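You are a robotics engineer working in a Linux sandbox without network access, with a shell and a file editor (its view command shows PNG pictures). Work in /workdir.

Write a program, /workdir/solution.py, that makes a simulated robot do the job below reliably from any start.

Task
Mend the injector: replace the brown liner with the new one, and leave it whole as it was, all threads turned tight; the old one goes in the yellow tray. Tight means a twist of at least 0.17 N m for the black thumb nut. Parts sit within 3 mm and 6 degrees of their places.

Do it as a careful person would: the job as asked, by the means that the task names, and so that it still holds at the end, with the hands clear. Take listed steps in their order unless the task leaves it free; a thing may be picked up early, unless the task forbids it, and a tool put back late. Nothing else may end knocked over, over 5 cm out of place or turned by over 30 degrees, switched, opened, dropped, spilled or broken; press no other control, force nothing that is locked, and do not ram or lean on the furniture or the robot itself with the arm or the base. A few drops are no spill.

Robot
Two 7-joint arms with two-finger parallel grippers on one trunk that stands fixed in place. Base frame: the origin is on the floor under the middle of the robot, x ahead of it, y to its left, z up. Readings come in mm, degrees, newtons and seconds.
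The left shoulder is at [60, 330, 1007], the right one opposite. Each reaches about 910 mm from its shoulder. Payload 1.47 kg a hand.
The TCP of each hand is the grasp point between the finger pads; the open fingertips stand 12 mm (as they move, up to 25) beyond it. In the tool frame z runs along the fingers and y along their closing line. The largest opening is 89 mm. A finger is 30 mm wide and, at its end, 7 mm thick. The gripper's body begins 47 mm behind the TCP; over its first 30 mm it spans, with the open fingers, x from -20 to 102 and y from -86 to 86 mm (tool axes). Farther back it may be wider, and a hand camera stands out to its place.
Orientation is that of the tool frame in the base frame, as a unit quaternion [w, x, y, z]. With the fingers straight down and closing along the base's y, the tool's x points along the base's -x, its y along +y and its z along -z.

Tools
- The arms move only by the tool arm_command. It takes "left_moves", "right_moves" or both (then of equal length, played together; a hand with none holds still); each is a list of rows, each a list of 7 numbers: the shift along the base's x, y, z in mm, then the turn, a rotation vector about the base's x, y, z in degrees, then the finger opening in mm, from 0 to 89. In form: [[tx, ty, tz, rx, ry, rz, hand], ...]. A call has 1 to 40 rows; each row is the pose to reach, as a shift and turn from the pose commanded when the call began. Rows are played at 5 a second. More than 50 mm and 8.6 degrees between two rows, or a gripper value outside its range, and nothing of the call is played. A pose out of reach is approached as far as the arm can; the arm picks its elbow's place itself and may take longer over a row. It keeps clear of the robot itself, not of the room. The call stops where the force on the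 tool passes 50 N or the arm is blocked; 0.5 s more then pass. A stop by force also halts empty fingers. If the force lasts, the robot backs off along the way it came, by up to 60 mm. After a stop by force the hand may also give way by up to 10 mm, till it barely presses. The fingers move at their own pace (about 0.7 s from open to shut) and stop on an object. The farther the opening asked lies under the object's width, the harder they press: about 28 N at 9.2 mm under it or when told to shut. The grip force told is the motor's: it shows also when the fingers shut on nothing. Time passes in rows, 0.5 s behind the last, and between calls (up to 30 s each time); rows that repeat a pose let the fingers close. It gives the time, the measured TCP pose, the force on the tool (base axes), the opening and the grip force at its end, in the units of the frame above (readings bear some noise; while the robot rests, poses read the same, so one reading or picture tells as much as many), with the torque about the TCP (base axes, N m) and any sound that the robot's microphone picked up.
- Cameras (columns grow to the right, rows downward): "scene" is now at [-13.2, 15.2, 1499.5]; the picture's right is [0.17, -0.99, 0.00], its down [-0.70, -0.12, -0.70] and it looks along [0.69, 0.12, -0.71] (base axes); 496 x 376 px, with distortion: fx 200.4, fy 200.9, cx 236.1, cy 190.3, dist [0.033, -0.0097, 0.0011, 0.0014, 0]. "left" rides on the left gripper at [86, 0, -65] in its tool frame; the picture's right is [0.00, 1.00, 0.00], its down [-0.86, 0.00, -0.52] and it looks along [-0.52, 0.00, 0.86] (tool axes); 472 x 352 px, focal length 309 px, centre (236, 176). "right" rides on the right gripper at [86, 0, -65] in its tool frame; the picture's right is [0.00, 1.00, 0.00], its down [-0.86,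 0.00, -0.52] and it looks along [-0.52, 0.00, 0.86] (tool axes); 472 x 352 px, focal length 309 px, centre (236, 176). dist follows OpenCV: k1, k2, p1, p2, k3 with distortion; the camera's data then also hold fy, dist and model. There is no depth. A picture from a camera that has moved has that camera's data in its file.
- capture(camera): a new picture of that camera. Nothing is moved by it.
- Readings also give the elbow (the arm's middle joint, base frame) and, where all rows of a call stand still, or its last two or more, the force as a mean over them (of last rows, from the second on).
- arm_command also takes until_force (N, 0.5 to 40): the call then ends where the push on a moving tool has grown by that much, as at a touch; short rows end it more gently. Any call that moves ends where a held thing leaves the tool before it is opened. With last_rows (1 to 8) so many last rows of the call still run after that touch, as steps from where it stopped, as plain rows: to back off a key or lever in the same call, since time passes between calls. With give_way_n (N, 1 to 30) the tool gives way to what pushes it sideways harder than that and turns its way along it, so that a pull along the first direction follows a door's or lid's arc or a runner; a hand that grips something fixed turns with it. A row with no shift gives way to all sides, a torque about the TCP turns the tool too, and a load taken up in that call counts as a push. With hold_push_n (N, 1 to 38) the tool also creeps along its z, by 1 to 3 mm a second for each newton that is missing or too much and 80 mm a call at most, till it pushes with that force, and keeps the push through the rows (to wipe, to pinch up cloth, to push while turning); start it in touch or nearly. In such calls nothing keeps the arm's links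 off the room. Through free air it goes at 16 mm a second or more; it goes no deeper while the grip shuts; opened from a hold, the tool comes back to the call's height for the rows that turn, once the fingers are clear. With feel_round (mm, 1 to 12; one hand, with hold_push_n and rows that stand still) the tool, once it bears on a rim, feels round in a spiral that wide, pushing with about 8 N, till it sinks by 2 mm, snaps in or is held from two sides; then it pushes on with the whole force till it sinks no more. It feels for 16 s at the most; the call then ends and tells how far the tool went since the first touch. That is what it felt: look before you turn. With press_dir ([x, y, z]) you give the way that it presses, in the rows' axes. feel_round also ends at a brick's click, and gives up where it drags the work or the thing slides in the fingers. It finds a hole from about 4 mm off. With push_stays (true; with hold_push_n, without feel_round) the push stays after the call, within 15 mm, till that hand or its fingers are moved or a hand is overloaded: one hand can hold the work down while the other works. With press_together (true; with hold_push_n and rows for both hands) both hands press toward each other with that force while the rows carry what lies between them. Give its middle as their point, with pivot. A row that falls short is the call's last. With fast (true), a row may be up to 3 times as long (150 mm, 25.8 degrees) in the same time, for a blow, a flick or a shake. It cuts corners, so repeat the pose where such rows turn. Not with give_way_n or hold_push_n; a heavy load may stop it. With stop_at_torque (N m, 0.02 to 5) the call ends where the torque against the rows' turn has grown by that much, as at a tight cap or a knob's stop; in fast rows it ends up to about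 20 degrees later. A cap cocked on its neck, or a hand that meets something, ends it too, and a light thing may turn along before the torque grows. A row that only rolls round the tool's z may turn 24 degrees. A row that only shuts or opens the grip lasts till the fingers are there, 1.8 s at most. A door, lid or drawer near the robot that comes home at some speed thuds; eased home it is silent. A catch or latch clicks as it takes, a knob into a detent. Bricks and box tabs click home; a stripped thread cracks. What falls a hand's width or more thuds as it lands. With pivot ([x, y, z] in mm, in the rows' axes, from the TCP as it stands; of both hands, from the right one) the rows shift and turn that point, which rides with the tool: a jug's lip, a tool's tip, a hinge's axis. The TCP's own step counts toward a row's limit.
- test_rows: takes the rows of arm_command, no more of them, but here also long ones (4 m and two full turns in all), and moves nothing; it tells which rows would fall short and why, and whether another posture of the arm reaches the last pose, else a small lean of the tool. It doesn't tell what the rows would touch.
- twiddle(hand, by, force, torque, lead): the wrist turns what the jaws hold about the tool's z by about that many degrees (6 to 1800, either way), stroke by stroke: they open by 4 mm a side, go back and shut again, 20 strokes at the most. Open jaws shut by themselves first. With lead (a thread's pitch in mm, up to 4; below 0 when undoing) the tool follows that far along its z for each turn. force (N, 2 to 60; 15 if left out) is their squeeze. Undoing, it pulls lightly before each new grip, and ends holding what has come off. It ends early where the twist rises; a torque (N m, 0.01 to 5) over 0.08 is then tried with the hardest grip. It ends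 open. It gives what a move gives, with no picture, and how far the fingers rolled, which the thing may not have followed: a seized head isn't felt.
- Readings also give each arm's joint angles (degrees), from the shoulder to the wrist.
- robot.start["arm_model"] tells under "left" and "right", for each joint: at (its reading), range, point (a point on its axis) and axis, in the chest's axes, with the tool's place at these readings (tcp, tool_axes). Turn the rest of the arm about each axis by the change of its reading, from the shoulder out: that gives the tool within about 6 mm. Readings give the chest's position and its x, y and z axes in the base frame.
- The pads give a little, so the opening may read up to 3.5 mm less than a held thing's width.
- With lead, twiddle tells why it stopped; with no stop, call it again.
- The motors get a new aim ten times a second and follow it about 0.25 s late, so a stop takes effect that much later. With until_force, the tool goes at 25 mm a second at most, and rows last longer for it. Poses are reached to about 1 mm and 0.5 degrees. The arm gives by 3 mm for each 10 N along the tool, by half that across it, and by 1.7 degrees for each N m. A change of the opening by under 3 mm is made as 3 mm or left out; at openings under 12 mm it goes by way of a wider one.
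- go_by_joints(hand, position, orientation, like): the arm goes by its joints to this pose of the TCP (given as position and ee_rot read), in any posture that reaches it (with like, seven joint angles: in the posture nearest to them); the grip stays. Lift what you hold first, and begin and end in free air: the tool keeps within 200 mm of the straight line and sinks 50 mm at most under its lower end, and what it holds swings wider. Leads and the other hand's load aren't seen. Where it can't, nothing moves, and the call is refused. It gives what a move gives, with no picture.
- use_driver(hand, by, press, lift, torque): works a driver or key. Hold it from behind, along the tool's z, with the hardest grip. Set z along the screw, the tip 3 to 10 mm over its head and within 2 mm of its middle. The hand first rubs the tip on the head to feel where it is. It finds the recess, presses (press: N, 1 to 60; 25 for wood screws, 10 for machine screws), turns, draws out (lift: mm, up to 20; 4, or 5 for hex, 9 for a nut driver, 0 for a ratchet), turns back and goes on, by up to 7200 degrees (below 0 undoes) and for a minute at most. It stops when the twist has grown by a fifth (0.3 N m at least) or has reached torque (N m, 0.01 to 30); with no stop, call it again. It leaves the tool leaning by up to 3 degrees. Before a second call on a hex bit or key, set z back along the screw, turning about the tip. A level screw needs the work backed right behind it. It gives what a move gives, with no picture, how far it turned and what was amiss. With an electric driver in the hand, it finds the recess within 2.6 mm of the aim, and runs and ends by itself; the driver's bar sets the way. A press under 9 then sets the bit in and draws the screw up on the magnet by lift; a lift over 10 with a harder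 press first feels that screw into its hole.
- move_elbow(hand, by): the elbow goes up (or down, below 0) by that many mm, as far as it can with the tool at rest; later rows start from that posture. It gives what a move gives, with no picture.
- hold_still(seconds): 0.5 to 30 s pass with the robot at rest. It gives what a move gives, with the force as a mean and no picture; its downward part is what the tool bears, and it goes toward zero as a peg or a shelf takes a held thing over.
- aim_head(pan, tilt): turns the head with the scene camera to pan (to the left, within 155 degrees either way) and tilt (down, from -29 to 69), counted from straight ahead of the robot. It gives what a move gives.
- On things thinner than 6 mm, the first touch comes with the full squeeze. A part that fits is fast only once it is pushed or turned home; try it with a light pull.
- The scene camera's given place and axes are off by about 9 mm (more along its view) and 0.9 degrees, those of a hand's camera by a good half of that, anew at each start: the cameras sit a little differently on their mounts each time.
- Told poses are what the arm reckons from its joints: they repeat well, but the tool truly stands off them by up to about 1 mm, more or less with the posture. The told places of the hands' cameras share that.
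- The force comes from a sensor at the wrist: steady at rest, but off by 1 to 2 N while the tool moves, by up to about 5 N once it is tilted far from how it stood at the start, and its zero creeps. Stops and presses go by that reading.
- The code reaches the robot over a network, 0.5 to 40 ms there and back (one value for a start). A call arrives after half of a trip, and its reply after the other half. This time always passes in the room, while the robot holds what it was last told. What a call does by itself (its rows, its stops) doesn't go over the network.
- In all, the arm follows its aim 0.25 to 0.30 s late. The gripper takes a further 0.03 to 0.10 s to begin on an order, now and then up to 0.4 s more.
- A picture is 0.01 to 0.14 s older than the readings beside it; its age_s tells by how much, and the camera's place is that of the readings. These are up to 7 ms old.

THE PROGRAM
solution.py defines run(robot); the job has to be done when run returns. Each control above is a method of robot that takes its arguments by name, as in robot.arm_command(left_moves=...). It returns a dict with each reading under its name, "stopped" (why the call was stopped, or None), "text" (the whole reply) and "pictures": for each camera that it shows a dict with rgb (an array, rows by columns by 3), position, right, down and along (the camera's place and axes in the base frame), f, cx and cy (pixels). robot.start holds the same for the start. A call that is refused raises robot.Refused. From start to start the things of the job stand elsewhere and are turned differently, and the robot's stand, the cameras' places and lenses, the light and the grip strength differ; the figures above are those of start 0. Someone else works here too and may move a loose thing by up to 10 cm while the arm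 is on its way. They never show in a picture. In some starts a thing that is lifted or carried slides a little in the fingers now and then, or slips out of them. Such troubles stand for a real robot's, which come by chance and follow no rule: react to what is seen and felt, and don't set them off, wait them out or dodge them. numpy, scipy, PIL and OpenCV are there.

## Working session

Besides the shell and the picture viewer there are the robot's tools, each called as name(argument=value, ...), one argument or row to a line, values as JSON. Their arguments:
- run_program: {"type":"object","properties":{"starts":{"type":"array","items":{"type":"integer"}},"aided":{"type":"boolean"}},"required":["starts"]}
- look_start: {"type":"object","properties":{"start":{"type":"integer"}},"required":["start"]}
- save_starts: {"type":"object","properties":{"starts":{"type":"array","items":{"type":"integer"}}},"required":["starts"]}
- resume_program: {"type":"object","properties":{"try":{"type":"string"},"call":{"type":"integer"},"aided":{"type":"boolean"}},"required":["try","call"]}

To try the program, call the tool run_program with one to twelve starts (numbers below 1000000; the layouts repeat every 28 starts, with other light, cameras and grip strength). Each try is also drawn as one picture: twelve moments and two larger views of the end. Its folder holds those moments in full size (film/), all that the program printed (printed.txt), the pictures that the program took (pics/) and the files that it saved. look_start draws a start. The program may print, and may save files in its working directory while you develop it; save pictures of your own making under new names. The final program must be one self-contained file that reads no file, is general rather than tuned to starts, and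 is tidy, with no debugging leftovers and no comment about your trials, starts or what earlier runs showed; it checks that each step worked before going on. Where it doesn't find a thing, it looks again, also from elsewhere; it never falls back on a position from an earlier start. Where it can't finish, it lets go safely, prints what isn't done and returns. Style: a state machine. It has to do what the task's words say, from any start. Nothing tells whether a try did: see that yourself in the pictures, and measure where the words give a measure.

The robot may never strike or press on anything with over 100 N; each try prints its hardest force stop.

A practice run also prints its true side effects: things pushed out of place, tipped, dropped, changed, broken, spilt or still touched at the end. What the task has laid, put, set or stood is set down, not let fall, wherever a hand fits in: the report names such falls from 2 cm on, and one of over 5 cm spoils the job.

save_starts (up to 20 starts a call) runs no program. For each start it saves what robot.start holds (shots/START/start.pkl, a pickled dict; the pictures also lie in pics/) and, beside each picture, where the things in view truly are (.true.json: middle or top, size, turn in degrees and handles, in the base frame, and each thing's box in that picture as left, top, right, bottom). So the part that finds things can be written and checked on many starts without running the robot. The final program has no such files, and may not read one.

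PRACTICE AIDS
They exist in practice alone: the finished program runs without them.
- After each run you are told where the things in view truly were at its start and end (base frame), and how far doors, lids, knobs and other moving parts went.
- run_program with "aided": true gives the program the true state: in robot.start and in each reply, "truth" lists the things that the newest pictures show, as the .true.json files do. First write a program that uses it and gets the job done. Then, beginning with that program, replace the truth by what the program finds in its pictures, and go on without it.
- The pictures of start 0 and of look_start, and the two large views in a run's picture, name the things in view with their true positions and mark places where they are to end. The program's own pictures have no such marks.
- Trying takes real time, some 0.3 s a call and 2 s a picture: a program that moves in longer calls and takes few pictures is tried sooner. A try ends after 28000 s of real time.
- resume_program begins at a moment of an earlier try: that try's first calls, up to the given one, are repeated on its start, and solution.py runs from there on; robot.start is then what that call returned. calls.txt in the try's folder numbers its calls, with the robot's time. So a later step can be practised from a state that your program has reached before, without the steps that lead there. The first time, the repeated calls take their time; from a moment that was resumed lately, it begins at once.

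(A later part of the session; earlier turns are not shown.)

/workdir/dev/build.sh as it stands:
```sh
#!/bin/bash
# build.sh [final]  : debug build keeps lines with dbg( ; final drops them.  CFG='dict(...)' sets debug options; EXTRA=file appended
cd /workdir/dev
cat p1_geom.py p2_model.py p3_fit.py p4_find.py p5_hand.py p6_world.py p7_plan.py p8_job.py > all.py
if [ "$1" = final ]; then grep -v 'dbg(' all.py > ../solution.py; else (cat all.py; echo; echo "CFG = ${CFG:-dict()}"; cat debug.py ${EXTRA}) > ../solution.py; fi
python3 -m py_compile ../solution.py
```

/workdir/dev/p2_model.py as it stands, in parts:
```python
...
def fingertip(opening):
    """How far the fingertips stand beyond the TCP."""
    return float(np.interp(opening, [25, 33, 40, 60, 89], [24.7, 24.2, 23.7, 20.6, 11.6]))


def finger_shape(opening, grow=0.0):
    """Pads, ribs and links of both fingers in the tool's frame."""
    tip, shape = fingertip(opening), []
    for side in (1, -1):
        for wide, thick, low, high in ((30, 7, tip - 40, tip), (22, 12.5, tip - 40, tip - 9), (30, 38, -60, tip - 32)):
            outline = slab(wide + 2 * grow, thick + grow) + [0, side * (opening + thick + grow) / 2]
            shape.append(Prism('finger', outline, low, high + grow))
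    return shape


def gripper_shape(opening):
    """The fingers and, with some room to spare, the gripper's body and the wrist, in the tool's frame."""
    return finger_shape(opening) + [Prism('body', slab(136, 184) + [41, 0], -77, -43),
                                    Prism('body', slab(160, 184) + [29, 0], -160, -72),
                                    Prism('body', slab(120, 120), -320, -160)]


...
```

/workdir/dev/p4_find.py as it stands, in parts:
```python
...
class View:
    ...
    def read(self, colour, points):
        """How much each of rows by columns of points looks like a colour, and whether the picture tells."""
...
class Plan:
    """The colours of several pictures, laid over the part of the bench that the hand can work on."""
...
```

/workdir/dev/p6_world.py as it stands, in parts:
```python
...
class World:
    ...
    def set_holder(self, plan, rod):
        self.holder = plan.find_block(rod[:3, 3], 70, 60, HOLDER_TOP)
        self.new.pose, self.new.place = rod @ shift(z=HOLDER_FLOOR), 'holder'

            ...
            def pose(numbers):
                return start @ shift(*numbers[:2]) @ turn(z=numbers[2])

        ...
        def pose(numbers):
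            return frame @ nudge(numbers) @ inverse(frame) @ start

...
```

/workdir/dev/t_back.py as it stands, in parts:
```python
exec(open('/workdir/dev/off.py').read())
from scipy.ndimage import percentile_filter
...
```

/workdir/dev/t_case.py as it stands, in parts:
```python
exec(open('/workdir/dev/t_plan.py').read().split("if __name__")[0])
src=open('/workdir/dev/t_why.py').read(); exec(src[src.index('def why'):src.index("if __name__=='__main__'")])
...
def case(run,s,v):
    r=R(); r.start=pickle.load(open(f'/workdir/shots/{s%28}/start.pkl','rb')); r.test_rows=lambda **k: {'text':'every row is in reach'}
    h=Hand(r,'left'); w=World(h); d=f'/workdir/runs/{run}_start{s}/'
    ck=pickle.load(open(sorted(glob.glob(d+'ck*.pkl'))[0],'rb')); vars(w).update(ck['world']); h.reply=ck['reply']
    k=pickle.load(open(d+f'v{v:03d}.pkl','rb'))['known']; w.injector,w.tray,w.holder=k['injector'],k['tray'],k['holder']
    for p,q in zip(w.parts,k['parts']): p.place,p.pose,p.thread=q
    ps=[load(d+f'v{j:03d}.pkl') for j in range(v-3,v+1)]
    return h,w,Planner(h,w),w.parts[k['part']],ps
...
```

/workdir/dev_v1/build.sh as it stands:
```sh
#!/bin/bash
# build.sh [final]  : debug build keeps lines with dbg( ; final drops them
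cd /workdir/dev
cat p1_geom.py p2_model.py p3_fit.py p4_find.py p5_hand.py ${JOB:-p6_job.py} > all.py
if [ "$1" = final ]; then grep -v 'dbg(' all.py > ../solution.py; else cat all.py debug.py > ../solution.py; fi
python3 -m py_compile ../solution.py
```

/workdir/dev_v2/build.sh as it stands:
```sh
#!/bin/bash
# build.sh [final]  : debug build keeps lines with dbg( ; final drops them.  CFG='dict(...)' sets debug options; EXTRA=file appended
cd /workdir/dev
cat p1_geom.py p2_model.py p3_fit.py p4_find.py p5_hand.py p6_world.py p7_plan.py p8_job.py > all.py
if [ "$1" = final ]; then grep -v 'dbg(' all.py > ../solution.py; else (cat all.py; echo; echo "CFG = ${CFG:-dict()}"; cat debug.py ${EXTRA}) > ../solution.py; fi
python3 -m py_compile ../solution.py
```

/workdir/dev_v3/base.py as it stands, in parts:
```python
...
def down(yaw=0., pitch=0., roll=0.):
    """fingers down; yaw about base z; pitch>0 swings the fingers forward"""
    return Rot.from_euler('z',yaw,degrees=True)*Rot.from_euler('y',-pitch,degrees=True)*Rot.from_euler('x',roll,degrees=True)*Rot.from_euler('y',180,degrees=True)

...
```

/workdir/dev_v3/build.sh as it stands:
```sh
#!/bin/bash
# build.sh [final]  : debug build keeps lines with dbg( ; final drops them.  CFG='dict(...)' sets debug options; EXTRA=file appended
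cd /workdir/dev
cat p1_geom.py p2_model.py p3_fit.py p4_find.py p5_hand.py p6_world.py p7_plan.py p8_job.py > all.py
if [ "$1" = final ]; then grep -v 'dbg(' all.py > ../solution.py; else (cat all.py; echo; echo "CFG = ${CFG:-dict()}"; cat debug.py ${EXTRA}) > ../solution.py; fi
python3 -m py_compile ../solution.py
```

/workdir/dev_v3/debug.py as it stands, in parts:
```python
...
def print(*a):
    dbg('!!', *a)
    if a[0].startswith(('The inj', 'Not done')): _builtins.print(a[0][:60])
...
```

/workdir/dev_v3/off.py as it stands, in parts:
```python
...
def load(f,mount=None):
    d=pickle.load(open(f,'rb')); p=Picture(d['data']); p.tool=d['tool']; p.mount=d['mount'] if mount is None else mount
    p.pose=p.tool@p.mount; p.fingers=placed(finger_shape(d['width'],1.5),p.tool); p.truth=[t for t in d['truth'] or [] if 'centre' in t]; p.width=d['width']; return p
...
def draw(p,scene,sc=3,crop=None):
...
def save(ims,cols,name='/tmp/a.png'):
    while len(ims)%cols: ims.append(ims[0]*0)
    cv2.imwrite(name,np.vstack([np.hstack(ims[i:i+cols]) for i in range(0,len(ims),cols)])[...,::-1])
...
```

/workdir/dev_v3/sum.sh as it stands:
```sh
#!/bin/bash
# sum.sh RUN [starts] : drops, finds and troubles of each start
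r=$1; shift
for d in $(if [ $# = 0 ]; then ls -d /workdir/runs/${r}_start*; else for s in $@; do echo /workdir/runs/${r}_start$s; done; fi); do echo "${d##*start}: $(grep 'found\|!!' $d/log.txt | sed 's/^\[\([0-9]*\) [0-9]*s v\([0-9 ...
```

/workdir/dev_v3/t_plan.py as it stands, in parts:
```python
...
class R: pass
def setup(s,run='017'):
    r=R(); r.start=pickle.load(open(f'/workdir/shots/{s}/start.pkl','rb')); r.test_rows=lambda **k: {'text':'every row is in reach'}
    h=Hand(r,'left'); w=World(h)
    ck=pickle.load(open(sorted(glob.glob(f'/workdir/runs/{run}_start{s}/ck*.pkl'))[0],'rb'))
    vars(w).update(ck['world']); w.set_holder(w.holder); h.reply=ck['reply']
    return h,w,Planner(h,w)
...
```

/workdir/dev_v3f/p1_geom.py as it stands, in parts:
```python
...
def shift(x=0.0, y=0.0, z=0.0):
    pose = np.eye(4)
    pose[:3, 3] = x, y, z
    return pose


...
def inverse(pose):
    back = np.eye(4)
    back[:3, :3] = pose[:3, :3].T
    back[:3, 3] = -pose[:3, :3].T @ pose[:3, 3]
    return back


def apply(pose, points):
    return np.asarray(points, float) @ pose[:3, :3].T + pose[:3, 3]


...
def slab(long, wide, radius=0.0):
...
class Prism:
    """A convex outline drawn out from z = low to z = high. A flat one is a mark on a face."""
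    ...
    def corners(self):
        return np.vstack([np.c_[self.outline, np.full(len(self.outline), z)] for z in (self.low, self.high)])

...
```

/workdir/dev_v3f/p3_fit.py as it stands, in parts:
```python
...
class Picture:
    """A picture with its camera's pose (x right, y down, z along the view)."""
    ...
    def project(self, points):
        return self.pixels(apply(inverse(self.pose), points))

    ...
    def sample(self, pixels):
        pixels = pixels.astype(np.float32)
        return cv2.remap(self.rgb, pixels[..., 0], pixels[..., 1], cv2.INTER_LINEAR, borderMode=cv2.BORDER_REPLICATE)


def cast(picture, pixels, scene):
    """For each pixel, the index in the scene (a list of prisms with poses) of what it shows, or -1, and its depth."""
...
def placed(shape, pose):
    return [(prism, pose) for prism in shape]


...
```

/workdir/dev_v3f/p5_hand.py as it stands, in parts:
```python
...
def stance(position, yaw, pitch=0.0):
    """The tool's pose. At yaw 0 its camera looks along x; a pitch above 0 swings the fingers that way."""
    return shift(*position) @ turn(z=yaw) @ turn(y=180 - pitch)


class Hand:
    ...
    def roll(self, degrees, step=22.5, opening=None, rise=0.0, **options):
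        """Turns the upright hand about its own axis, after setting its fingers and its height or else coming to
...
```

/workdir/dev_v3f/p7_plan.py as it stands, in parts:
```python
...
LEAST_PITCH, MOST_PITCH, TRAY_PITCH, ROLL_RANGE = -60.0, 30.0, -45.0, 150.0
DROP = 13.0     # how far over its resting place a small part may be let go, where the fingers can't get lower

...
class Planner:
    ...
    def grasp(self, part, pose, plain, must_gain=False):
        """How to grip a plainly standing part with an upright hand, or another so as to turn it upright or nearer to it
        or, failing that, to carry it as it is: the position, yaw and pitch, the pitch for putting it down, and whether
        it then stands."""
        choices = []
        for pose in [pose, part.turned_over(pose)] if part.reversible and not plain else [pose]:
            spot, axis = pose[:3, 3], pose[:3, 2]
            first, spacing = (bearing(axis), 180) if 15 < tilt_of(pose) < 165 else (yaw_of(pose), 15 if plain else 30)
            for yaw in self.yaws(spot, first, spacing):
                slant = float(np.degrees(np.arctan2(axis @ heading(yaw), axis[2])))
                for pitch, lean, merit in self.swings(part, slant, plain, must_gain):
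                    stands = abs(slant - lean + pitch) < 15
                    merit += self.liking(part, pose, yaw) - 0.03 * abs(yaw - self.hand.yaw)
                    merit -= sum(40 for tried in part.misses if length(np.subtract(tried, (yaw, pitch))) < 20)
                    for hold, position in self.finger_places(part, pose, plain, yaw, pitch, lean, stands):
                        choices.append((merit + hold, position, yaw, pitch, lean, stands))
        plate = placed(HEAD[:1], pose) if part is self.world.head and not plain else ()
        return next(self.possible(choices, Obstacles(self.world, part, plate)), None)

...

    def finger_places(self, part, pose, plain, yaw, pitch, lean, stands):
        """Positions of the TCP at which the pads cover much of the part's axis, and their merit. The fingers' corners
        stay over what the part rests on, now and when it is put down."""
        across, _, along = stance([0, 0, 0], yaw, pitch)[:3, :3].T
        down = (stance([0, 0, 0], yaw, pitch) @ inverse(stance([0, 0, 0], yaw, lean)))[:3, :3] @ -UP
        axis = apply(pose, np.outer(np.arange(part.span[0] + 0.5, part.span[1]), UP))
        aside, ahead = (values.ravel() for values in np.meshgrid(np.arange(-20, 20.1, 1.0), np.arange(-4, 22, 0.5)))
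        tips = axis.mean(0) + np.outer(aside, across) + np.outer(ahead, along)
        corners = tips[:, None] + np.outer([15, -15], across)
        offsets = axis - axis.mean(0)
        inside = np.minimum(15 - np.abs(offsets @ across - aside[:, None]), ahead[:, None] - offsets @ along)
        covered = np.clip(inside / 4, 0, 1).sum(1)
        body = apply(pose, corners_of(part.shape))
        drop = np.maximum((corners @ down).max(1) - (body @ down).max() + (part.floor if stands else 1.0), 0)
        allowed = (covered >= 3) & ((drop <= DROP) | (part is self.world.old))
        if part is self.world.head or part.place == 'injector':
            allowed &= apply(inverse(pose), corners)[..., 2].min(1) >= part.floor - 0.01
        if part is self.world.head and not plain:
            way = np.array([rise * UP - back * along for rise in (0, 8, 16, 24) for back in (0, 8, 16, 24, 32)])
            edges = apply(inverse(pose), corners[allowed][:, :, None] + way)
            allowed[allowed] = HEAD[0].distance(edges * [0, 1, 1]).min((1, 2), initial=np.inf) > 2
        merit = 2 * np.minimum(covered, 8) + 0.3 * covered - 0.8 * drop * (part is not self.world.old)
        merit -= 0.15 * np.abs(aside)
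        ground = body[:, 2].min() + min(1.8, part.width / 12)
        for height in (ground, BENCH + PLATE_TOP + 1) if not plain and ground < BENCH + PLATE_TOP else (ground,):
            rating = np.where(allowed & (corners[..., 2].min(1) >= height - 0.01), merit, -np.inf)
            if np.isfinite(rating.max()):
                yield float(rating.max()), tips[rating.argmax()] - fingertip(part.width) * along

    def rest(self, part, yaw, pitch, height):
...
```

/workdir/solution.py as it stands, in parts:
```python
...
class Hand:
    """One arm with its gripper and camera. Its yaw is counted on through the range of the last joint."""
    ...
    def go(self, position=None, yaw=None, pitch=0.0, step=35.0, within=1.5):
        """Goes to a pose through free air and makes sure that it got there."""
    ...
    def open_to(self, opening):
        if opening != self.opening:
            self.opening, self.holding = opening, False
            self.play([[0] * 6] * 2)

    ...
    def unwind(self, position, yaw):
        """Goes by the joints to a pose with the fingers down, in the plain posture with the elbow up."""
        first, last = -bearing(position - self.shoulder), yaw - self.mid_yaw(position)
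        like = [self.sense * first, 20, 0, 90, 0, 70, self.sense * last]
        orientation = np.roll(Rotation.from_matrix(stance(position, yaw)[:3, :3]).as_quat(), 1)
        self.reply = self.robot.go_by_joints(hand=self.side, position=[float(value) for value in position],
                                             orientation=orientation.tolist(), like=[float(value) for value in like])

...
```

View /tmp/a.png

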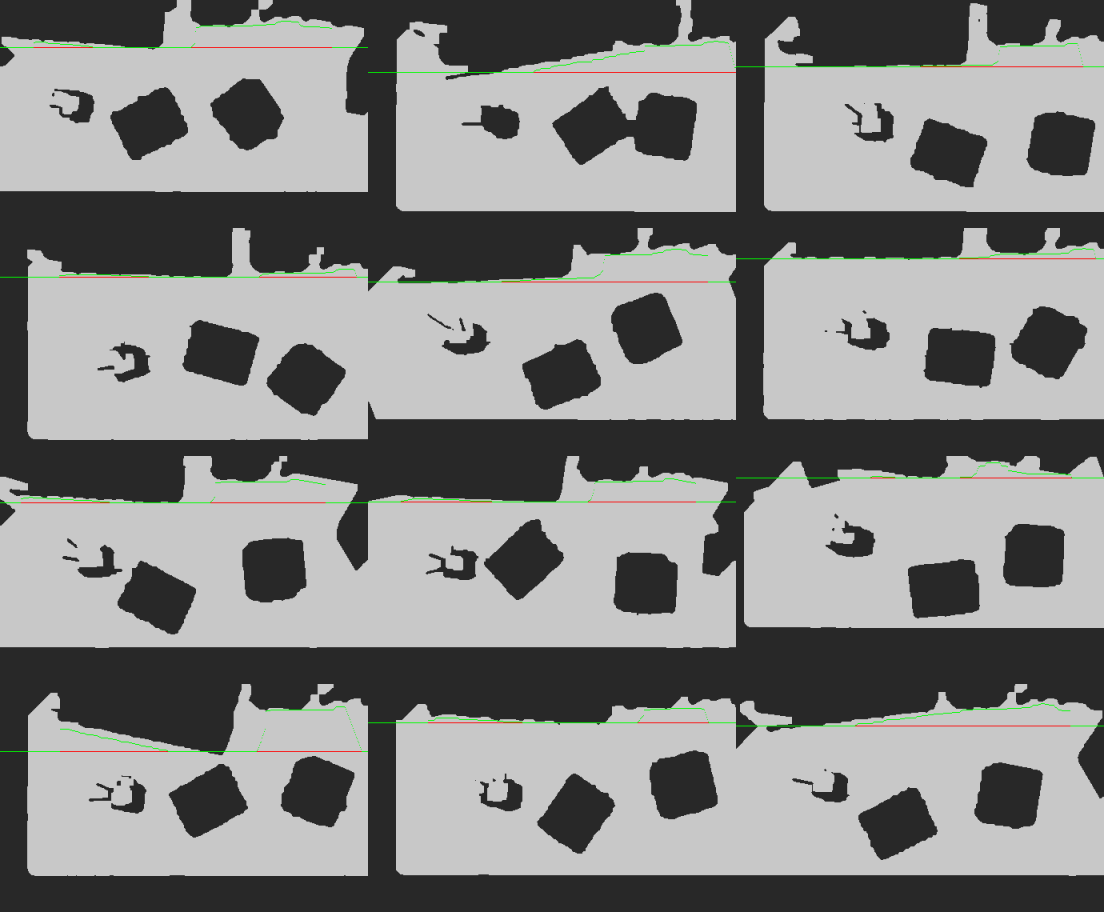

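```bash
cd /workdir/dev; cat > /tmp/ed.py <<'E'
def sub(f,a,b):
    s=open(f).read(); assert s.count(a)==1,(f,a,s.count(a)); open(f,'w').write(s.replace(a,b))
E
python3 - <<'E'
exec(open('/tmp/ed.py').read())
f='p7_plan.py'
sub(f,"DROP = 13.0 ","DROP = 18.0 ")
sub(f,"""                    for hold, position in self.finger_places(part, pose, plain, yaw, pitch, lean, stands):
                        choices.append((merit + hold, position, yaw, pitch, lean, stands))
""","""                    places = self.finger_places(part, pose, plain, (yaw, pitch, lean), stands, not must_gain)
                    choices += [(merit + hold, position, yaw, pitch, lean, stands) for hold, position in places]
""")
sub(f,"""    def finger_places(self, part, pose, plain, yaw, pitch, lean, stands):
        \"\"\"Positions of the TCP at which the pads cover much of the part's axis, and their merit. The fingers' corners
        stay over what the part rests on, now and when it is put down.\"\"\"
""","""    def finger_places(self, part, pose, plain, angles, stands, off_centre):
        \"\"\"Positions of the TCP at which the pads cover much of the part's axis, and their merit; if asked, also some
        to either side. The fingers' corners stay over what the part rests on, now and when it is put down.\"\"\"
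        yaw, pitch, lean = angles
""")
sub(f,"""        allowed = (covered >= 3) & ((drop <= DROP) | (part is self.world.old))
""","""        allowed = (covered >= (0.8 if part is self.world.new else 3)) & ((drop <= DROP) | (part is self.world.old))
""")
sub(f,"""            rating = np.where(allowed & (corners[..., 2].min(1) >= height - 0.01), merit, -np.inf)
            if np.isfinite(rating.max()):
                yield float(rating.max()), tips[rating.argmax()] - fingertip(part.width) * along
""","""            ratings = np.where(allowed & (corners[..., 2].min(1) >= height - 0.01), merit, -np.inf)
            for offset in (0, 5, -5, 10, -10) if off_centre else (0,):
                rating = np.where(aside == aside[ratings.argmax()] + offset, ratings, -np.inf) - 25 * bool(offset)
                if np.isfinite(rating.max()):
                    yield float(rating.max()) - abs(offset), tips[rating.argmax()] - fingertip(part.width) * along
""")
E
sed -i 's/vars(w).update(ck\[.world.\]); w.set_holder(w.holder); h.reply=ck\[.reply.\]/vars(w).update(ck["world"]); h.reply=ck["reply"]; fix_holder(w,f"\/workdir\/runs\/{run}_start{s}\/",ck)/' t_plan.py
python3 - <<'E'
exec(open('/tmp/ed.py').read())
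sub('/workdir/dev/t_plan.py',"def setup(","""def fix_holder(w,d,ck):
    w.set_holder(Plan([load(d+f'v{k:03d}.pkl',ck['hand']['mount']) for k in range(11)]),w.holder)
def setup(""")
sub('/workdir/dev/t_case.py',"w.injector,w.tray,w.holder=k['injector'],k['tray'],k['holder']","w.injector,w.tray,w.holder=k['injector'],k['tray'],k['holder']; fix_holder(w,d,ck)")
E
./sum.sh 031 | cut -c1-900; grep -h DROP ../runs/031_start*/log.txt | wc -l; time python3 t_case.py 031:1:36 031:4:22 031:8:20 031:26:19 031:17:99
```

```text
1: 141v15 discard: slip|160v23 brown liner astray [546 69 752] 90 155|194v28 fit: slip|213v36 new liner astray [568 333 753] 90 69|219v36 park: there is no free place on bench|228v40 park: there is no free place on bench|235v44 park: there is no free place on bench|242v48 park: there is no free place on bench|249v52 park: there is no free place on bench|256v56 park: there is no free place on bench|263v60 park: there is no free place on bench|270v64 park: there is no free place on bench|277v68 park: there is no free place on bench|284v72 park: there is no free place on bench|291v76 park: there is no free place on bench|298v80 park: there is no free place on bench|305v84 park: there is no free place on bench|312v88 park: there is no free place on bench|319v92 park: there is no free place on bench|319v92 give_up: there is no free place on bench|319v92 Not done: first thumb nut is not in its
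10: 59v11 park: slip|78v19 first thumb nut bench [452 59 760 ] 0 0|129v21 park: slip|148v29 head astray [517 122 765] 90 -62|181v37 head astray [490 160 764] 90 135|222v45 head bench [509 150 768 ] 0 0|301v56 fit: slip|320v64 seal ring astray [613 95 766 ] 0 18|354v72 seal ring bench [640 138 754] 0 0|460v88 fit: slip|479v96 second thumb nut astray [427 25 759] 180 -126|516v104 second thumb nut astray [478 47 760] 180 122|559v112 second thumb nut astray [455 5 762] 90 50|601v120 second thumb nut astray [458 31 761] 49 -59|636v128 second thumb nut bench [490 -20 760 ] 0 0|645v130 take: fingers shut to 14 mm instead of 24|665v138 second thumb nut bench [432 30 760 ] 0 0|770v150 The injector is mended|
12: 60v11 park: slip|79v19 first thumb nut bench [611 57 760 ] 0 0|140v22 park: slip|159v30 seal ring astray [512 88 830] 0 -27|191v38 seal ring bench [490 200 754] 0 0|204v39 discard: slip|223v47 brown liner astray [503 68 857] 20 179|481v82 The injector is mended|
15: 60v11 park: slip|79v19 first thumb nut astray [553 92 772] 7 -165|117v27 first thumb nut bench [488 100 760 ] 0 0|179v30 park: slip|199v38 seal ring bench [468 50 754] 0 0|362v62 fit: slip|382v70 second thumb nut astray [461 134 760] 180 147|422v78 second thumb nut bench [483 111 760 ] 0 0|528v90 The injector is mended|
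17: 56v11 park: slip|75v19 first thumb nut astray [480 30 762] 90 -156|112v27 first thumb nut bench [549 -9 760 ] 0 0|173v30 park: slip|192v38 seal ring astray [543 193 766 ] 25 127|266v74 seal ring astray [627 175 765] 90 50|274v74 take: fingers shut to 22 mm instead of 15|294v82 seal ring astray [543 192 766] 0 26|326v90 seal ring bench [550 249 754] 0 0|340v91 discard: slip|359v99 brown liner astray [603 37 753] 90 53|367v103 brown liner astray [603 37 753] 90 53|375v107 brown liner astray [602 36 753] 90 -126|392v115 brown liner astray [603 37 753] 90 -126|426v131 brown liner astray [602 37 752] 90 53|434v135 brown liner astray [602 36 753] 90 -126|442v139 brown liner astray [602 37 752] 90 -126|485v159 brown liner astray [603 37 753 ] 90 53|493v163 brown liner astray [602 36 753 ] 90 54|502v167 search: brown liner isn't where hand can get at it|505v167 Not done: first thumb nut is n
19: 96v12 park: slip|115v20 second thumb nut astray [861 39 764] 90 82|140v32 second thumb nut astray [922 186 763 ] 0 45|249v84 second thumb nut astray [423 93 759] 180 25|257v84 take: fingers shut to 14 mm instead of 24|432v164 second thumb nut bench [423 95 760 ] 0 0|473v167 discard: slip|493v175 brown liner astray [700 23 752] 90 8|547v184 take: fingers shut to 6 mm instead of 15|567v192 seal ring bench [ 450 -126 754] 0 0|629v202 fit: slip|648v210 first thumb nut astray [618 8 772] 180 151|655v210 take: fingers met something 65 mm too early|675v218 first thumb nut astray [617 7 772] 180 168|716v226 first thumb nut astray [618 160 760] 180 66|749v234 first thumb nut astray [618 160 760 ] 180 21|782v242 first thumb nut astray [618 159 759] 180 105|815v250 first thumb nut astray [617 159 760 ] 180 110|825v250 park: slip|845v258 first thumb nut astray [655 125 762] 90 -80|887v278 first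 
21: 92v12 park: slip|111v20 second thumb nut astray [534 98 759] 180 -177|151v28 second thumb nut astray [550 64 762] 90 -163|189v36 second thumb nut bench [550 58 760 ] 0 0|235v41 discard: slip|295v55 fit: slip|314v63 seal ring astray [605 241 766] 0 64|349v71 seal ring bench [670 280 754] 0 0|569v102 The injector is mended|
26: 60v11 park: slip|79v19 first thumb nut astray [578 362 753] 0 150|138v47 first thumb nut astray [578 362 753] 0 -146|146v51 first thumb nut astray [578 362 759] 180 -162|204v79 first thumb nut astray [578 361 753] 0 -167|262v107 first thumb nut astray [578 362 753] 0 175|295v123 first thumb nut astray [577 362 759] 180 24|295v123 search: first thumb nut isn't where hand can get at it|298v123 Not done: first thumb nut is not in its place; brown liner is |
3: 96v12 park: slip|194v56 search: a pose is out of reach|204v56 search: a pose is out of reach|232v68 second thumb nut astray [485 234 766] 132 130|240v68 take: fingers shut to 14 mm instead of 24|276v84 second thumb nut astray [904 312 765] 128 160|428v156 search: second thumb nut isn't where hand can get at it|431v156 Not done: first thumb nut is not in its place; second thumb nu|
4: 125v14 park: slip|145v22 seal ring bench [687 1 754] 0 0|203v50 seal ring bench [687 1 754] 0 0|211v54 seal ring bench [687 1 754] 0 0|228v62 seal ring bench [687 1 754] 0 0|269v82 seal ring astray [533 235 767 ] 90 -112|280v82 take: fingers shut to 22 mm instead of 15|300v90 seal ring bench [687 1 754] 0 0|308v94 seal ring bench [687 1 754] 0 0|392v134 seal ring astray [530 233 766] 0 115|397v134 take: fingers shut to 22 mm instead of 15|417v142 seal ring bench [687 1 754] 0 0|425v146 seal ring bench [687 1 754] 0 0|476v170 seal ring bench [687 1 754] 0 0|544v202 seal ring astray [605 116 806] 90 -158|602v230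 search: seal ring isn't where hand can get at it|604v230 Not done: first thumb nut is not in its place; second thumb nu|
7: 56v11 park: slip|75v19 first thumb nut astray [540 53 771] 0 -125|115v27 first thumb nut bench [540 -30 760 ] 0 0|195v31 discard: slip|214v39 brown liner astray [ 534 -130 752] 90 17|249v44 fit: slip|268v52 new liner astray [586 118 800] 0 125|490v80 The injector is mended|
8: 96v12 park: slip|115v20 second thumb nut astray [651 310 762] 49 1|292v104 second thumb nut astray [651 310 762] 79 -12|300v108 search: second thumb nut isn't where hand can get at it|302v108 Not done: first thumb nut is not in its place; second thumb nu|
27
031:1:36 the new liner true [569.0, 334.0, 753.0] 90 ident True [568.46 333.62 753.36] 90 reach 496 back 780
   (array([579.33, 362.65, 775.56]), np.float64(249.4662036631523), 0.0, 0.0, False)
   [((-15, 'teal/finger@0'), 6), ((0, 'teal/finger@0'), 6), ((15, 'teal/finger@0'), 6), ((-45, 'teal/finger@0'), 5), ((-30, 'teal/finger@0'), 4), ((30, 'teal/finger@0'), 4), ((-60, 'teal/finger@0'), 3), ((0, 'column/body@0'), 3), ((30, 'column/body@0'), 3), ((-45, 'column/body@0'), 3), ((-60, 'white/finger@0'), 2), ((-45, 'white/finger@0'), 2), ((-15, 'steel/body@0'), 2), ((-15, ''), 2)]
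    0>0 -60>30 ok
031:4:22 the seal ring true [688.0, 1.0, 754.0] 180 ident True [687.39   1.55 753.83] 0 reach 708 back 730
   None
   [((0, 'back'), 20), ((0, 'reach'), 6), ((-15, 'back'), 6), ((15, 'reach'), 6), ((30, 'reach'), 6), ((-60, 'reach'), 4), ((-45, 'reach'), 4), ((-30, 'reach'), 4), ((-15, 'reach'), 4), ((-30, 'back'), 4), ((15, 'back'), 3), ((-45, 'column/body@0'), 3), ((0, 'grey/body@0'), 2), ((-60, 'back'), 2)]
    NOGRASP
031:8:20 the second thumb nut true [651.0, 311.0, 763.0] 90 ident True [650.9  310.58 762.76] 89 reach 581 back 794
   None
   [((-60, 'grey/body@0'), 1), ((-45, 'grey/body@0'), 1), ((-30, 'grey/body@0'), 1), ((-30, 'white/finger@0'), 1), ((-15, 'white/finger@0'), 1), ((0, 'white/finger@0'), 1), ((15, 'white/finger@0'), 1), ((30, 'reach'), 1)]
    NOGRASP
031:26:19 the first thumb nut true [578.0, 362.0, 760.0] 180 ident True [578.24 362.22 759.84] 180 reach 519 back 784
   None
   [((-15, 'white/finger@0'), 20), ((0, 'white/finger@0'), 17), ((15, 'white/finger@0'), 12), ((-30, 'white/finger@0'), 9), ((0, 'grey/body@0'), 9), ((-45, 'white/finger@0'), 7), ((30, 'white/finger@0'), 6), ((-60, 'white/finger@0'), 6), ((15, 'column/body@0'), 6), ((30, 'column/body@0'), 4), ((15, 'grey/body@0'), 4), ((-60, 'column/body@0'), 3), ((-45, 'grey/body@0'), 2), ((-60, 'reach'), 1)]
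    NOGRASP
031:17:99 the brown liner true [603.0, 37.0, 753.0] 90 ident True [602.95  37.14 753.6 ] 90 reach 613 back 764
   None
   [((0, 'teal/finger@0'), 6), ((0, 'grey/body@0'), 4)]
    NOGRASP
real	1m5.268s
user	1m14.827s
sys	0m0.518s
```

```bash
cd /workdir/dev; cat > x_shape.py <<'E'

def run(robot):
    left, right = Hand(robot, 'left'), Hand(robot, 'right')
    right.unwind(np.array([430.0, -170.0, 1060.0]), 60)
    left.unwind(np.array([520.0, 150.0, 1000.0]), 90)
    right.go([480.0, -60.0, 1110.0], 90, 50)
    n = 0
    for opening, yaw in ((34, 90), (20, 90), (89, 90), (34, 180), (34, 270), (34, 135)):
        left.open_to(opening); left.go(None, yaw)
        d = robot.capture(camera='right')['pictures']['right']
        _pickle.dump(dict(data=d, left=left.pose, width=left.width), open('g%d.pkl' % n, 'wb')); n += 1
E
EXTRA=x_shape.py ./build.sh
```

```text
(no output)
```

run_program(
  starts=[0],
)

```text
start 0: the program crashed; ended at 11 s after 4 calls; force stops 0; side effects: none; picture: runs/032_start0/film.png
truly, at the start (base frame, mm): injector body middle [670.0, 250.0, 799.0], turned -100.0 degrees; new liner middle [742.0, 424.0, 793.0], turned -76.0 degrees; injector head middle [670.0, 250.0, 844.0], turned -100.0 degrees; black thumb nut middle [678.0, 294.0, 846.0], turned -100.0 degrees; black thumb nut middle [662.0, 206.0, 846.0], turned -100.0 degrees; split scrap top [714.0, 18.0, 754.0], turned -89.0 degrees; yellow tray middle [714.0, 18.0, 762.0], turned -89.0 degrees; liner holder middle [742.0, 424.0, 767.0], turned -76.0 degrees
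truly, at the end (base frame, mm): injector body middle [670.0, 250.0, 799.0], turned -100.0 degrees; new liner middle [742.0, 424.0, 793.0], turned -76.0 degrees; injector head middle [670.0, 250.0, 844.0], turned -100.0 degrees; black thumb nut middle [678.0, 294.0, 846.0], turned -100.0 degrees; black thumb nut middle [662.0, 206.0, 846.0], turned -100.0 degrees; split scrap top [714.0, 18.0, 754.0], turned -89.0 degrees; yellow tray middle [714.0, 18.0, 762.0], turned -89.0 degrees; liner holder middle [742.0, 424.0, 767.0], turned -76.0 degrees
Traceback (most recent call last):
  File "solution.py", line 1908, in run
    right.go([480.0, -60.0, 1110.0], 90, 50)
    ~~~~~~~~^^^^^^^^^^^^^^^^^^^^^^^^^^^^^^^^
  File "solution.py", line 741, in go
    raise Trouble('a pose is out of reach')
<run_path>.Trouble: a pose is out of reach
```

```bash
cd /workdir/dev; cat > x_shape.py <<'E'

def run(robot):
    left, right = Hand(robot, 'left'), Hand(robot, 'right')
    right.unwind(np.array([430.0, -270.0, 1060.0]), 60)
    left.unwind(np.array([520.0, 150.0, 1000.0]), 90)
    for pos, yaw, pitch in (([480, -90, 1090], 85, 45), ([480, -70, 1090], 80, 35), ([480, -90, 1130], 80, 25)):
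        q = np.roll(Rotation.from_matrix(stance(pos, yaw, pitch)[:3, :3]).as_quat(), 1)
        try:
            robot.go_by_joints(hand='right', position=[float(v) for v in pos], orientation=q.tolist()); break
        except robot.Refused as e: _builtins.print(str(e)[:200])
    n = 0
    for opening, yaw in ((34, 90), (20, 90), (89, 90), (34, 180), (34, 270), (34, 135)):
        left.open_to(opening); left.go(None, yaw)
        d = robot.capture(camera='right')['pictures']['right']
        _pickle.dump(dict(data=d, left=left.pose, width=left.width), open('g%d.pkl' % n, 'wb')); n += 1
E
EXTRA=x_shape.py ./build.sh
```

```text
(no output)
```

run_program(
  starts=[0],
  aided=true,
)

```text
start 0: the program ran to its end; ended at 29 s after 16 calls; force stops 0; side effects: none; picture: runs/033_start0/film.png
truly, at the start (base frame, mm): injector body middle [670.0, 250.0, 799.0], turned -100.0 degrees; new liner middle [742.0, 424.0, 793.0], turned -76.0 degrees; injector head middle [670.0, 250.0, 844.0], turned -100.0 degrees; black thumb nut middle [678.0, 294.0, 846.0], turned -100.0 degrees; black thumb nut middle [662.0, 206.0, 846.0], turned -100.0 degrees; split scrap top [714.0, 18.0, 754.0], turned -89.0 degrees; yellow tray middle [714.0, 18.0, 762.0], turned -89.0 degrees; liner holder middle [742.0, 424.0, 767.0], turned -76.0 degrees
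truly, at the end (base frame, mm): injector body middle [670.0, 250.0, 799.0], turned -100.0 degrees; new liner middle [742.0, 424.0, 793.0], turned -76.0 degrees; injector head middle [670.0, 250.0, 844.0], turned -100.0 degrees; black thumb nut middle [678.0, 294.0, 846.0], turned -100.0 degrees; black thumb nut middle [662.0, 206.0, 846.0], turned -100.0 degrees; split scrap top [714.0, 18.0, 754.0], turned -89.0 degrees; yellow tray middle [714.0, 18.0, 762.0], turned -89.0 degrees; liner holder middle [742.0, 424.0, 767.0], turned -76.0 degrees
```

```bash
cd /workdir/dev; cat > t_shape.py <<'E'
exec(open('/workdir/dev/off.py').read())
# ortho views in the tool's plane that faces the camera, 10 mm grid
ims=[]
for n,ax in ((0,1),(2,1),(3,0),(4,1)):
    d=pickle.load(open(f'/workdir/runs/033_start0/g{n}.pkl','rb')); p=Picture(d['data'])
    us=np.arange(-130,130,0.5); zs=np.arange(-200,40,0.5); U,Z=np.meshgrid(us,zs)
    P=np.zeros(U.shape+(3,)); P[...,ax]=U; P[...,2]=Z
    im=p.sample(p.project(apply(d['left'],P))).astype('u1').copy()
    for u in range(-120,130,20): cv2.line(im,(int((u+130)*2),0),(int((u+130)*2),479),(255,0,255) if u==0 else (0,200,255),1) if u%40==0 else None; cv2.putText(im,str(u),(int((u+130)*2)-10,472),0,0.35,(255,0,0)) if u%40==0 else None
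    for z in range(-200,40,40): cv2.line(im,(0,(z+200)*2),(519,(z+200)*2),(255,0,255) if z==0 else (0,200,255),1); cv2.putText(im,str(z),(2,(z+200)*2+12),0,0.35,(255,0,0))
    print(n,apply(inverse(d['left']),p.pose[:3,3]))
    ims.append(im)
save(ims,2)
E
python3 t_shape.py
```

```text
0 [345.81  49.61 -74.34]
2 [345.81  49.61 -74.44]
3 [-50.39 345.05 -75.39]
4 [-345.59  -48.99  -75.76]
```

View /tmp/a.png

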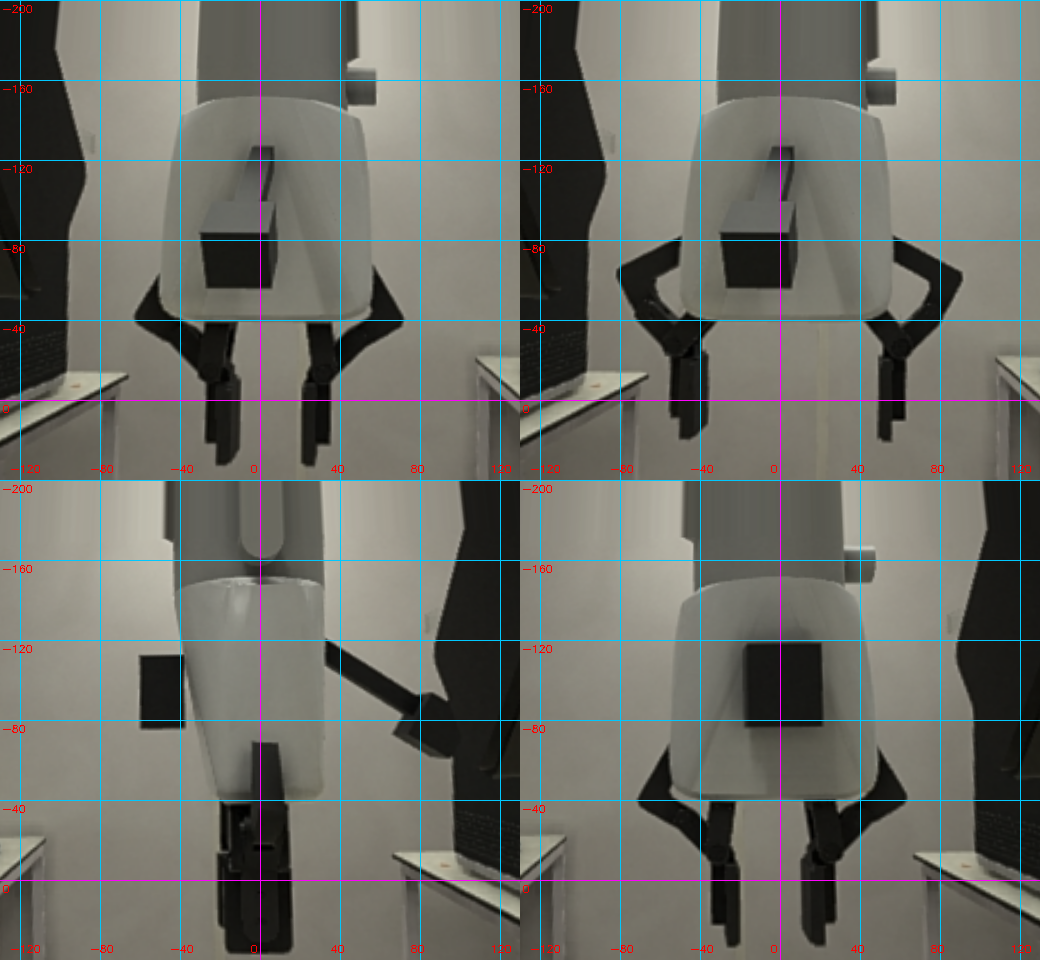

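```bash
cd /workdir/dev; grep -n "def finger_shape" p*.py; python3 - <<'E'
exec(open('/tmp/ed.py').read())
f='p2_model.py'
sub(f,"(22, 12.5, tip - 40, tip - 9), (30, 38, -60, tip - 32))","(22, 12.5, tip - 40, tip - 9), (32, 21, -60, tip - 34))")
sub(f,"""    \"\"\"The fingers and, with some room to spare, the gripper's body and the wrist, in the tool's frame.\"\"\"
    return finger_shape(opening) + [Prism('body', slab(136, 184) + [41, 0], -77, -43),
                                    Prism('body', slab(160, 184) + [29, 0], -160, -72),
                                    Prism('body', slab(120, 120), -320, -160)]
""","""    \"\"\"The fingers and, with some room to spare, their knuckles, the gripper's body, the camera and the wrist, in the
    tool's frame.\"\"\"
    boxes = ((24, opening + 70, 0, -60, -22), (24, 0.7 * opening + 118, 0, -85, -33), (62, 114, 7, -77, -43),
             (84, 114, 0, -160, -70), (30, 42, -46, -122, -79), (76, 40, 70, -135, -56), (120, 120, 0, -320, -160))
    return finger_shape(opening) + [Prism('body', slab(long, wide) + [x, 0], low, high)
                                    for long, wide, x, low, high in boxes]
""")
E
cat > t_shape2.py <<'E'
exec(open('/workdir/dev/off.py').read())
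ims=[]
for n in (0,3):
    d=pickle.load(open(f'/workdir/runs/033_start0/g{n}.pkl','rb')); p=Picture(d['data'])
    sh=shift(*(d['left'][:3,:3]@([0,4,6] if n==0 else [-4,0,6])))
    ims.append(draw(p,placed(gripper_shape(d['width']),sh@d['left']),2)[:528,118:826])
for v in (3,16,13,30):
    p=load(f'/workdir/runs/031_start10/v{v:03d}.pkl'); print(p.width); ims.append(cv2.resize(draw(p,p.fingers,2),(708,528)))
save(ims,2); im=cv2.imread('/tmp/a.png'); cv2.imwrite('/tmp/a.png',cv2.resize(im,None,fx=0.75,fy=0.75,interpolation=cv2.INTER_AREA))
E
python3 t_shape2.py
```

```text
p2_model.py:49:def finger_shape(opening, grow=0.0):
88.9
80.3
80.3
79.6
```

View /tmp/a.png

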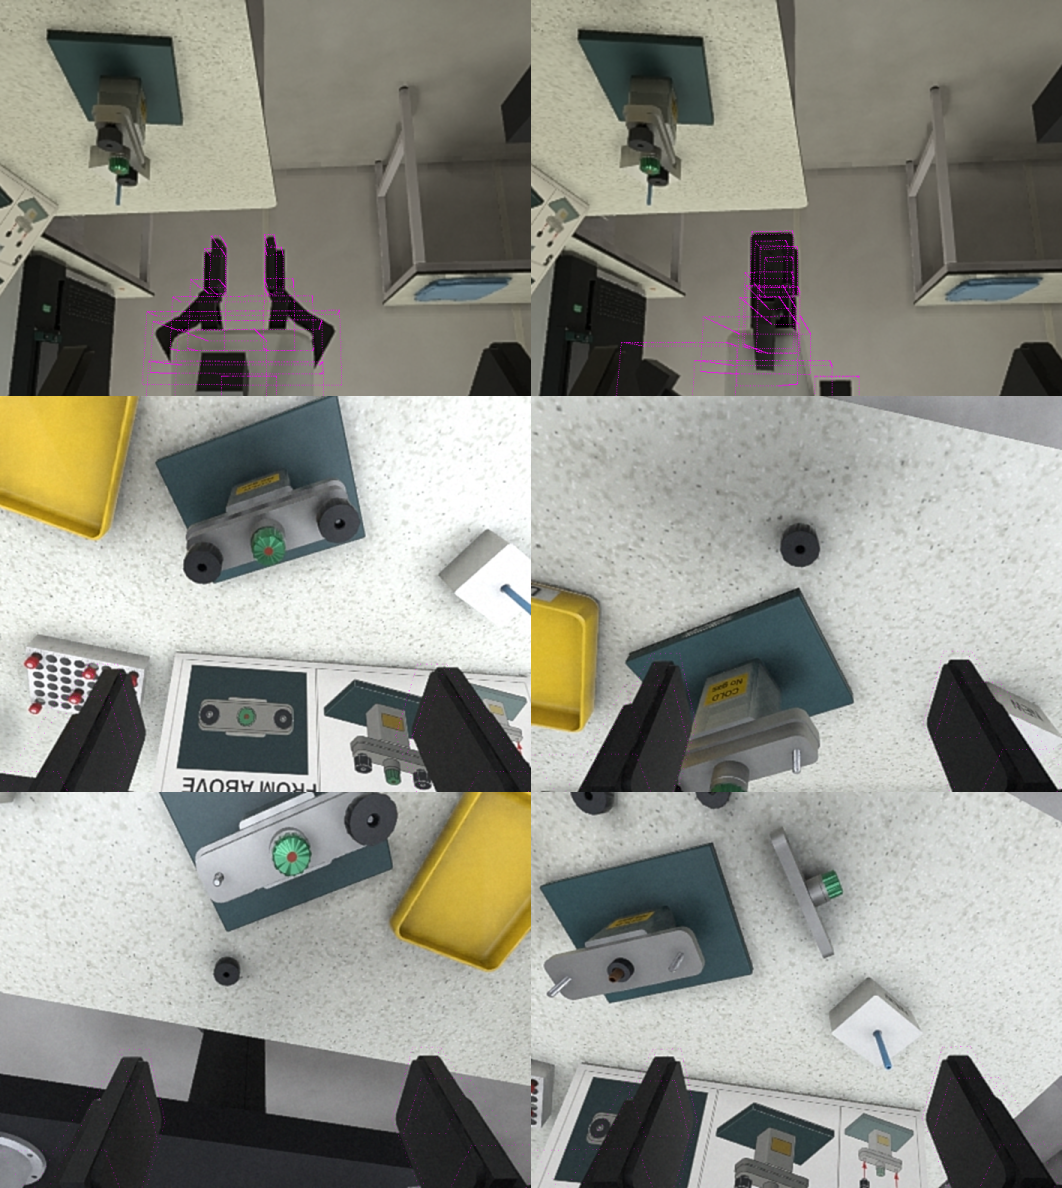

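```bash
cd /workdir/dev; cat > t_shape2.py <<'E'
exec(open('/workdir/dev/off.py').read())
def old(opening,grow):
    tip, shape = fingertip(opening), []
    for side in (1, -1):
        for wide, thick, low, high in ((30, 7, tip - 40, tip), (22, 12.5, tip - 40, tip - 9), (30, 38, -60, tip - 32)):
            shape.append(Prism('finger', slab(wide + 2 * grow, thick + grow) + [0, side * (opening + thick + grow) / 2], low, high + grow))
    return shape
p=load('/workdir/runs/031_start10/v003.pkl'); px=np.stack(np.meshgrid(np.arange(472),np.arange(352)),-1).reshape(-1,2)
for w in (6,15,24,34,62,80,89):
    a,b=(cast(p,px,placed(f(w,1.5),p.tool))[0]>=0 for f in (old,finger_shape)); print(w,a.sum(),b.sum(),(a&~b).sum())
E
python3 t_shape2.py; time python3 t_case.py 031:1:36 031:4:22 031:8:20 031:26:19 031:17:99
```

```text
6 26957 17907 9050
15 28039 19011 9028
24 29123 20122 9001
34 29848 21102 8746
62 24512 22446 2066
80 19487 19168 319
89 17893 17818 75
031:1:36 the new liner true [569.0, 334.0, 753.0] 90 ident True [568.46 333.62 753.36] 90 reach 496 back 780
   (array([579.33, 362.65, 775.56]), np.float64(69.4662036631523), 0.0, 0.0, False)
   [((-15, 'teal/finger@0'), 6), ((0, 'teal/finger@0'), 6), ((15, 'teal/finger@0'), 6), ((-45, 'teal/finger@0'), 5), ((-30, 'teal/finger@0'), 4), ((0, 'black/finger@0'), 4), ((0, ''), 4), ((30, 'teal/finger@0'), 4), ((-60, 'teal/finger@0'), 3), ((-15, 'black/finger@0'), 3), ((30, 'grey/body@0'), 3), ((-45, 'column/body@0'), 3), ((-30, 'grey/body@0'), 3), ((-60, 'white/finger@0'), 2)]
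    0>0 30>-60 ok
031:4:22 the seal ring true [688.0, 1.0, 754.0] 180 ident True [687.39   1.55 753.83] 0 reach 708 back 730
   (array([687.39,   1.55, 776.2 ]), np.float64(124.3838892855481), 0.0, 0.0, True)
   [((0, 'grey/body@0'), 11), ((0, 'back'), 8), ((0, 'reach'), 6), ((15, 'reach'), 6), ((30, 'reach'), 6), ((-60, 'reach'), 4), ((-45, 'reach'), 4), ((-30, 'reach'), 4), ((-15, 'reach'), 4), ((15, 'grey/body@0'), 4), ((0, ''), 4), ((-30, 'grey/body@0'), 4), ((30, 'grey/body@0'), 3), ((-15, 'grey/body@0'), 3)]
    0>0 ok
031:8:20 the second thumb nut true [651.0, 311.0, 763.0] 90 ident True [650.9  310.58 762.76] 89 reach 581 back 794
   None
   [((-60, 'white/finger@0'), 1), ((-45, 'white/finger@0'), 1), ((-30, 'white/finger@0'), 1), ((-15, 'white/finger@0'), 1), ((0, 'white/finger@0'), 1), ((15, 'white/finger@0'), 1), ((30, 'reach'), 1)]
    NOGRASP
031:26:19 the first thumb nut true [578.0, 362.0, 760.0] 180 ident True [578.24 362.22 759.84] 180 reach 519 back 784
   (array([568.96, 365.95, 776.54]), np.float64(158.07268063730504), 0.0, 0.0, False)
   [((0, 'white/finger@0'), 25), ((-15, 'white/finger@0'), 20), ((15, 'white/finger@0'), 18), ((-30, 'white/finger@0'), 10), ((30, 'white/finger@0'), 9), ((-45, 'white/finger@0'), 7), ((-60, 'white/finger@0'), 6), ((-45, 'grey/body@0'), 3), ((15, 'grey/body@0'), 2), ((0, ''), 2), ((-60, 'column/body@0'), 2), ((-60, 'reach'), 1), ((30, 'column/body@0'), 1), ((15, 'blue/body@0'), 1)]
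    0>0 -60>30 -15>-56 -15>-60 ok
031:17:99 the brown liner true [603.0, 37.0, 753.0] 90 ident True [602.95  37.14 753.6 ] 90 reach 613 back 764
   None
   [((0, 'teal/finger@0'), 6), ((0, 'grey/body@0'), 4), ((0, 'black/finger@0'), 1)]
    NOGRASP
real	1m35.774s
user	1m45.579s
sys	0m0.583s
```

```bash
cd /workdir/dev; cat >> t_shape2.py <<'E'
ims=[]; seen=set()
for f in sorted(glob.glob('/workdir/runs/031_start10/v*.pkl')):
    p=load(f); w=round(p.width/8)
    if w in seen or p.width>50: continue
    seen.add(w); im=p.rgb.astype('u1').copy()
    for fn,c in((old,(255,0,0)),(finger_shape,(0,255,0))):
        m=(cast(p,px,placed(fn(p.width,1.5),p.tool))[0]>=0).reshape(352,472).astype('u1')
        cv2.drawContours(im,cv2.findContours(m,cv2.RETR_LIST,cv2.CHAIN_APPROX_NONE)[0],-1,c,1)
    ims.append(im)
save(ims[:4],2)
E
python3 t_shape2.py >/dev/null
```

```text
(no output)
```

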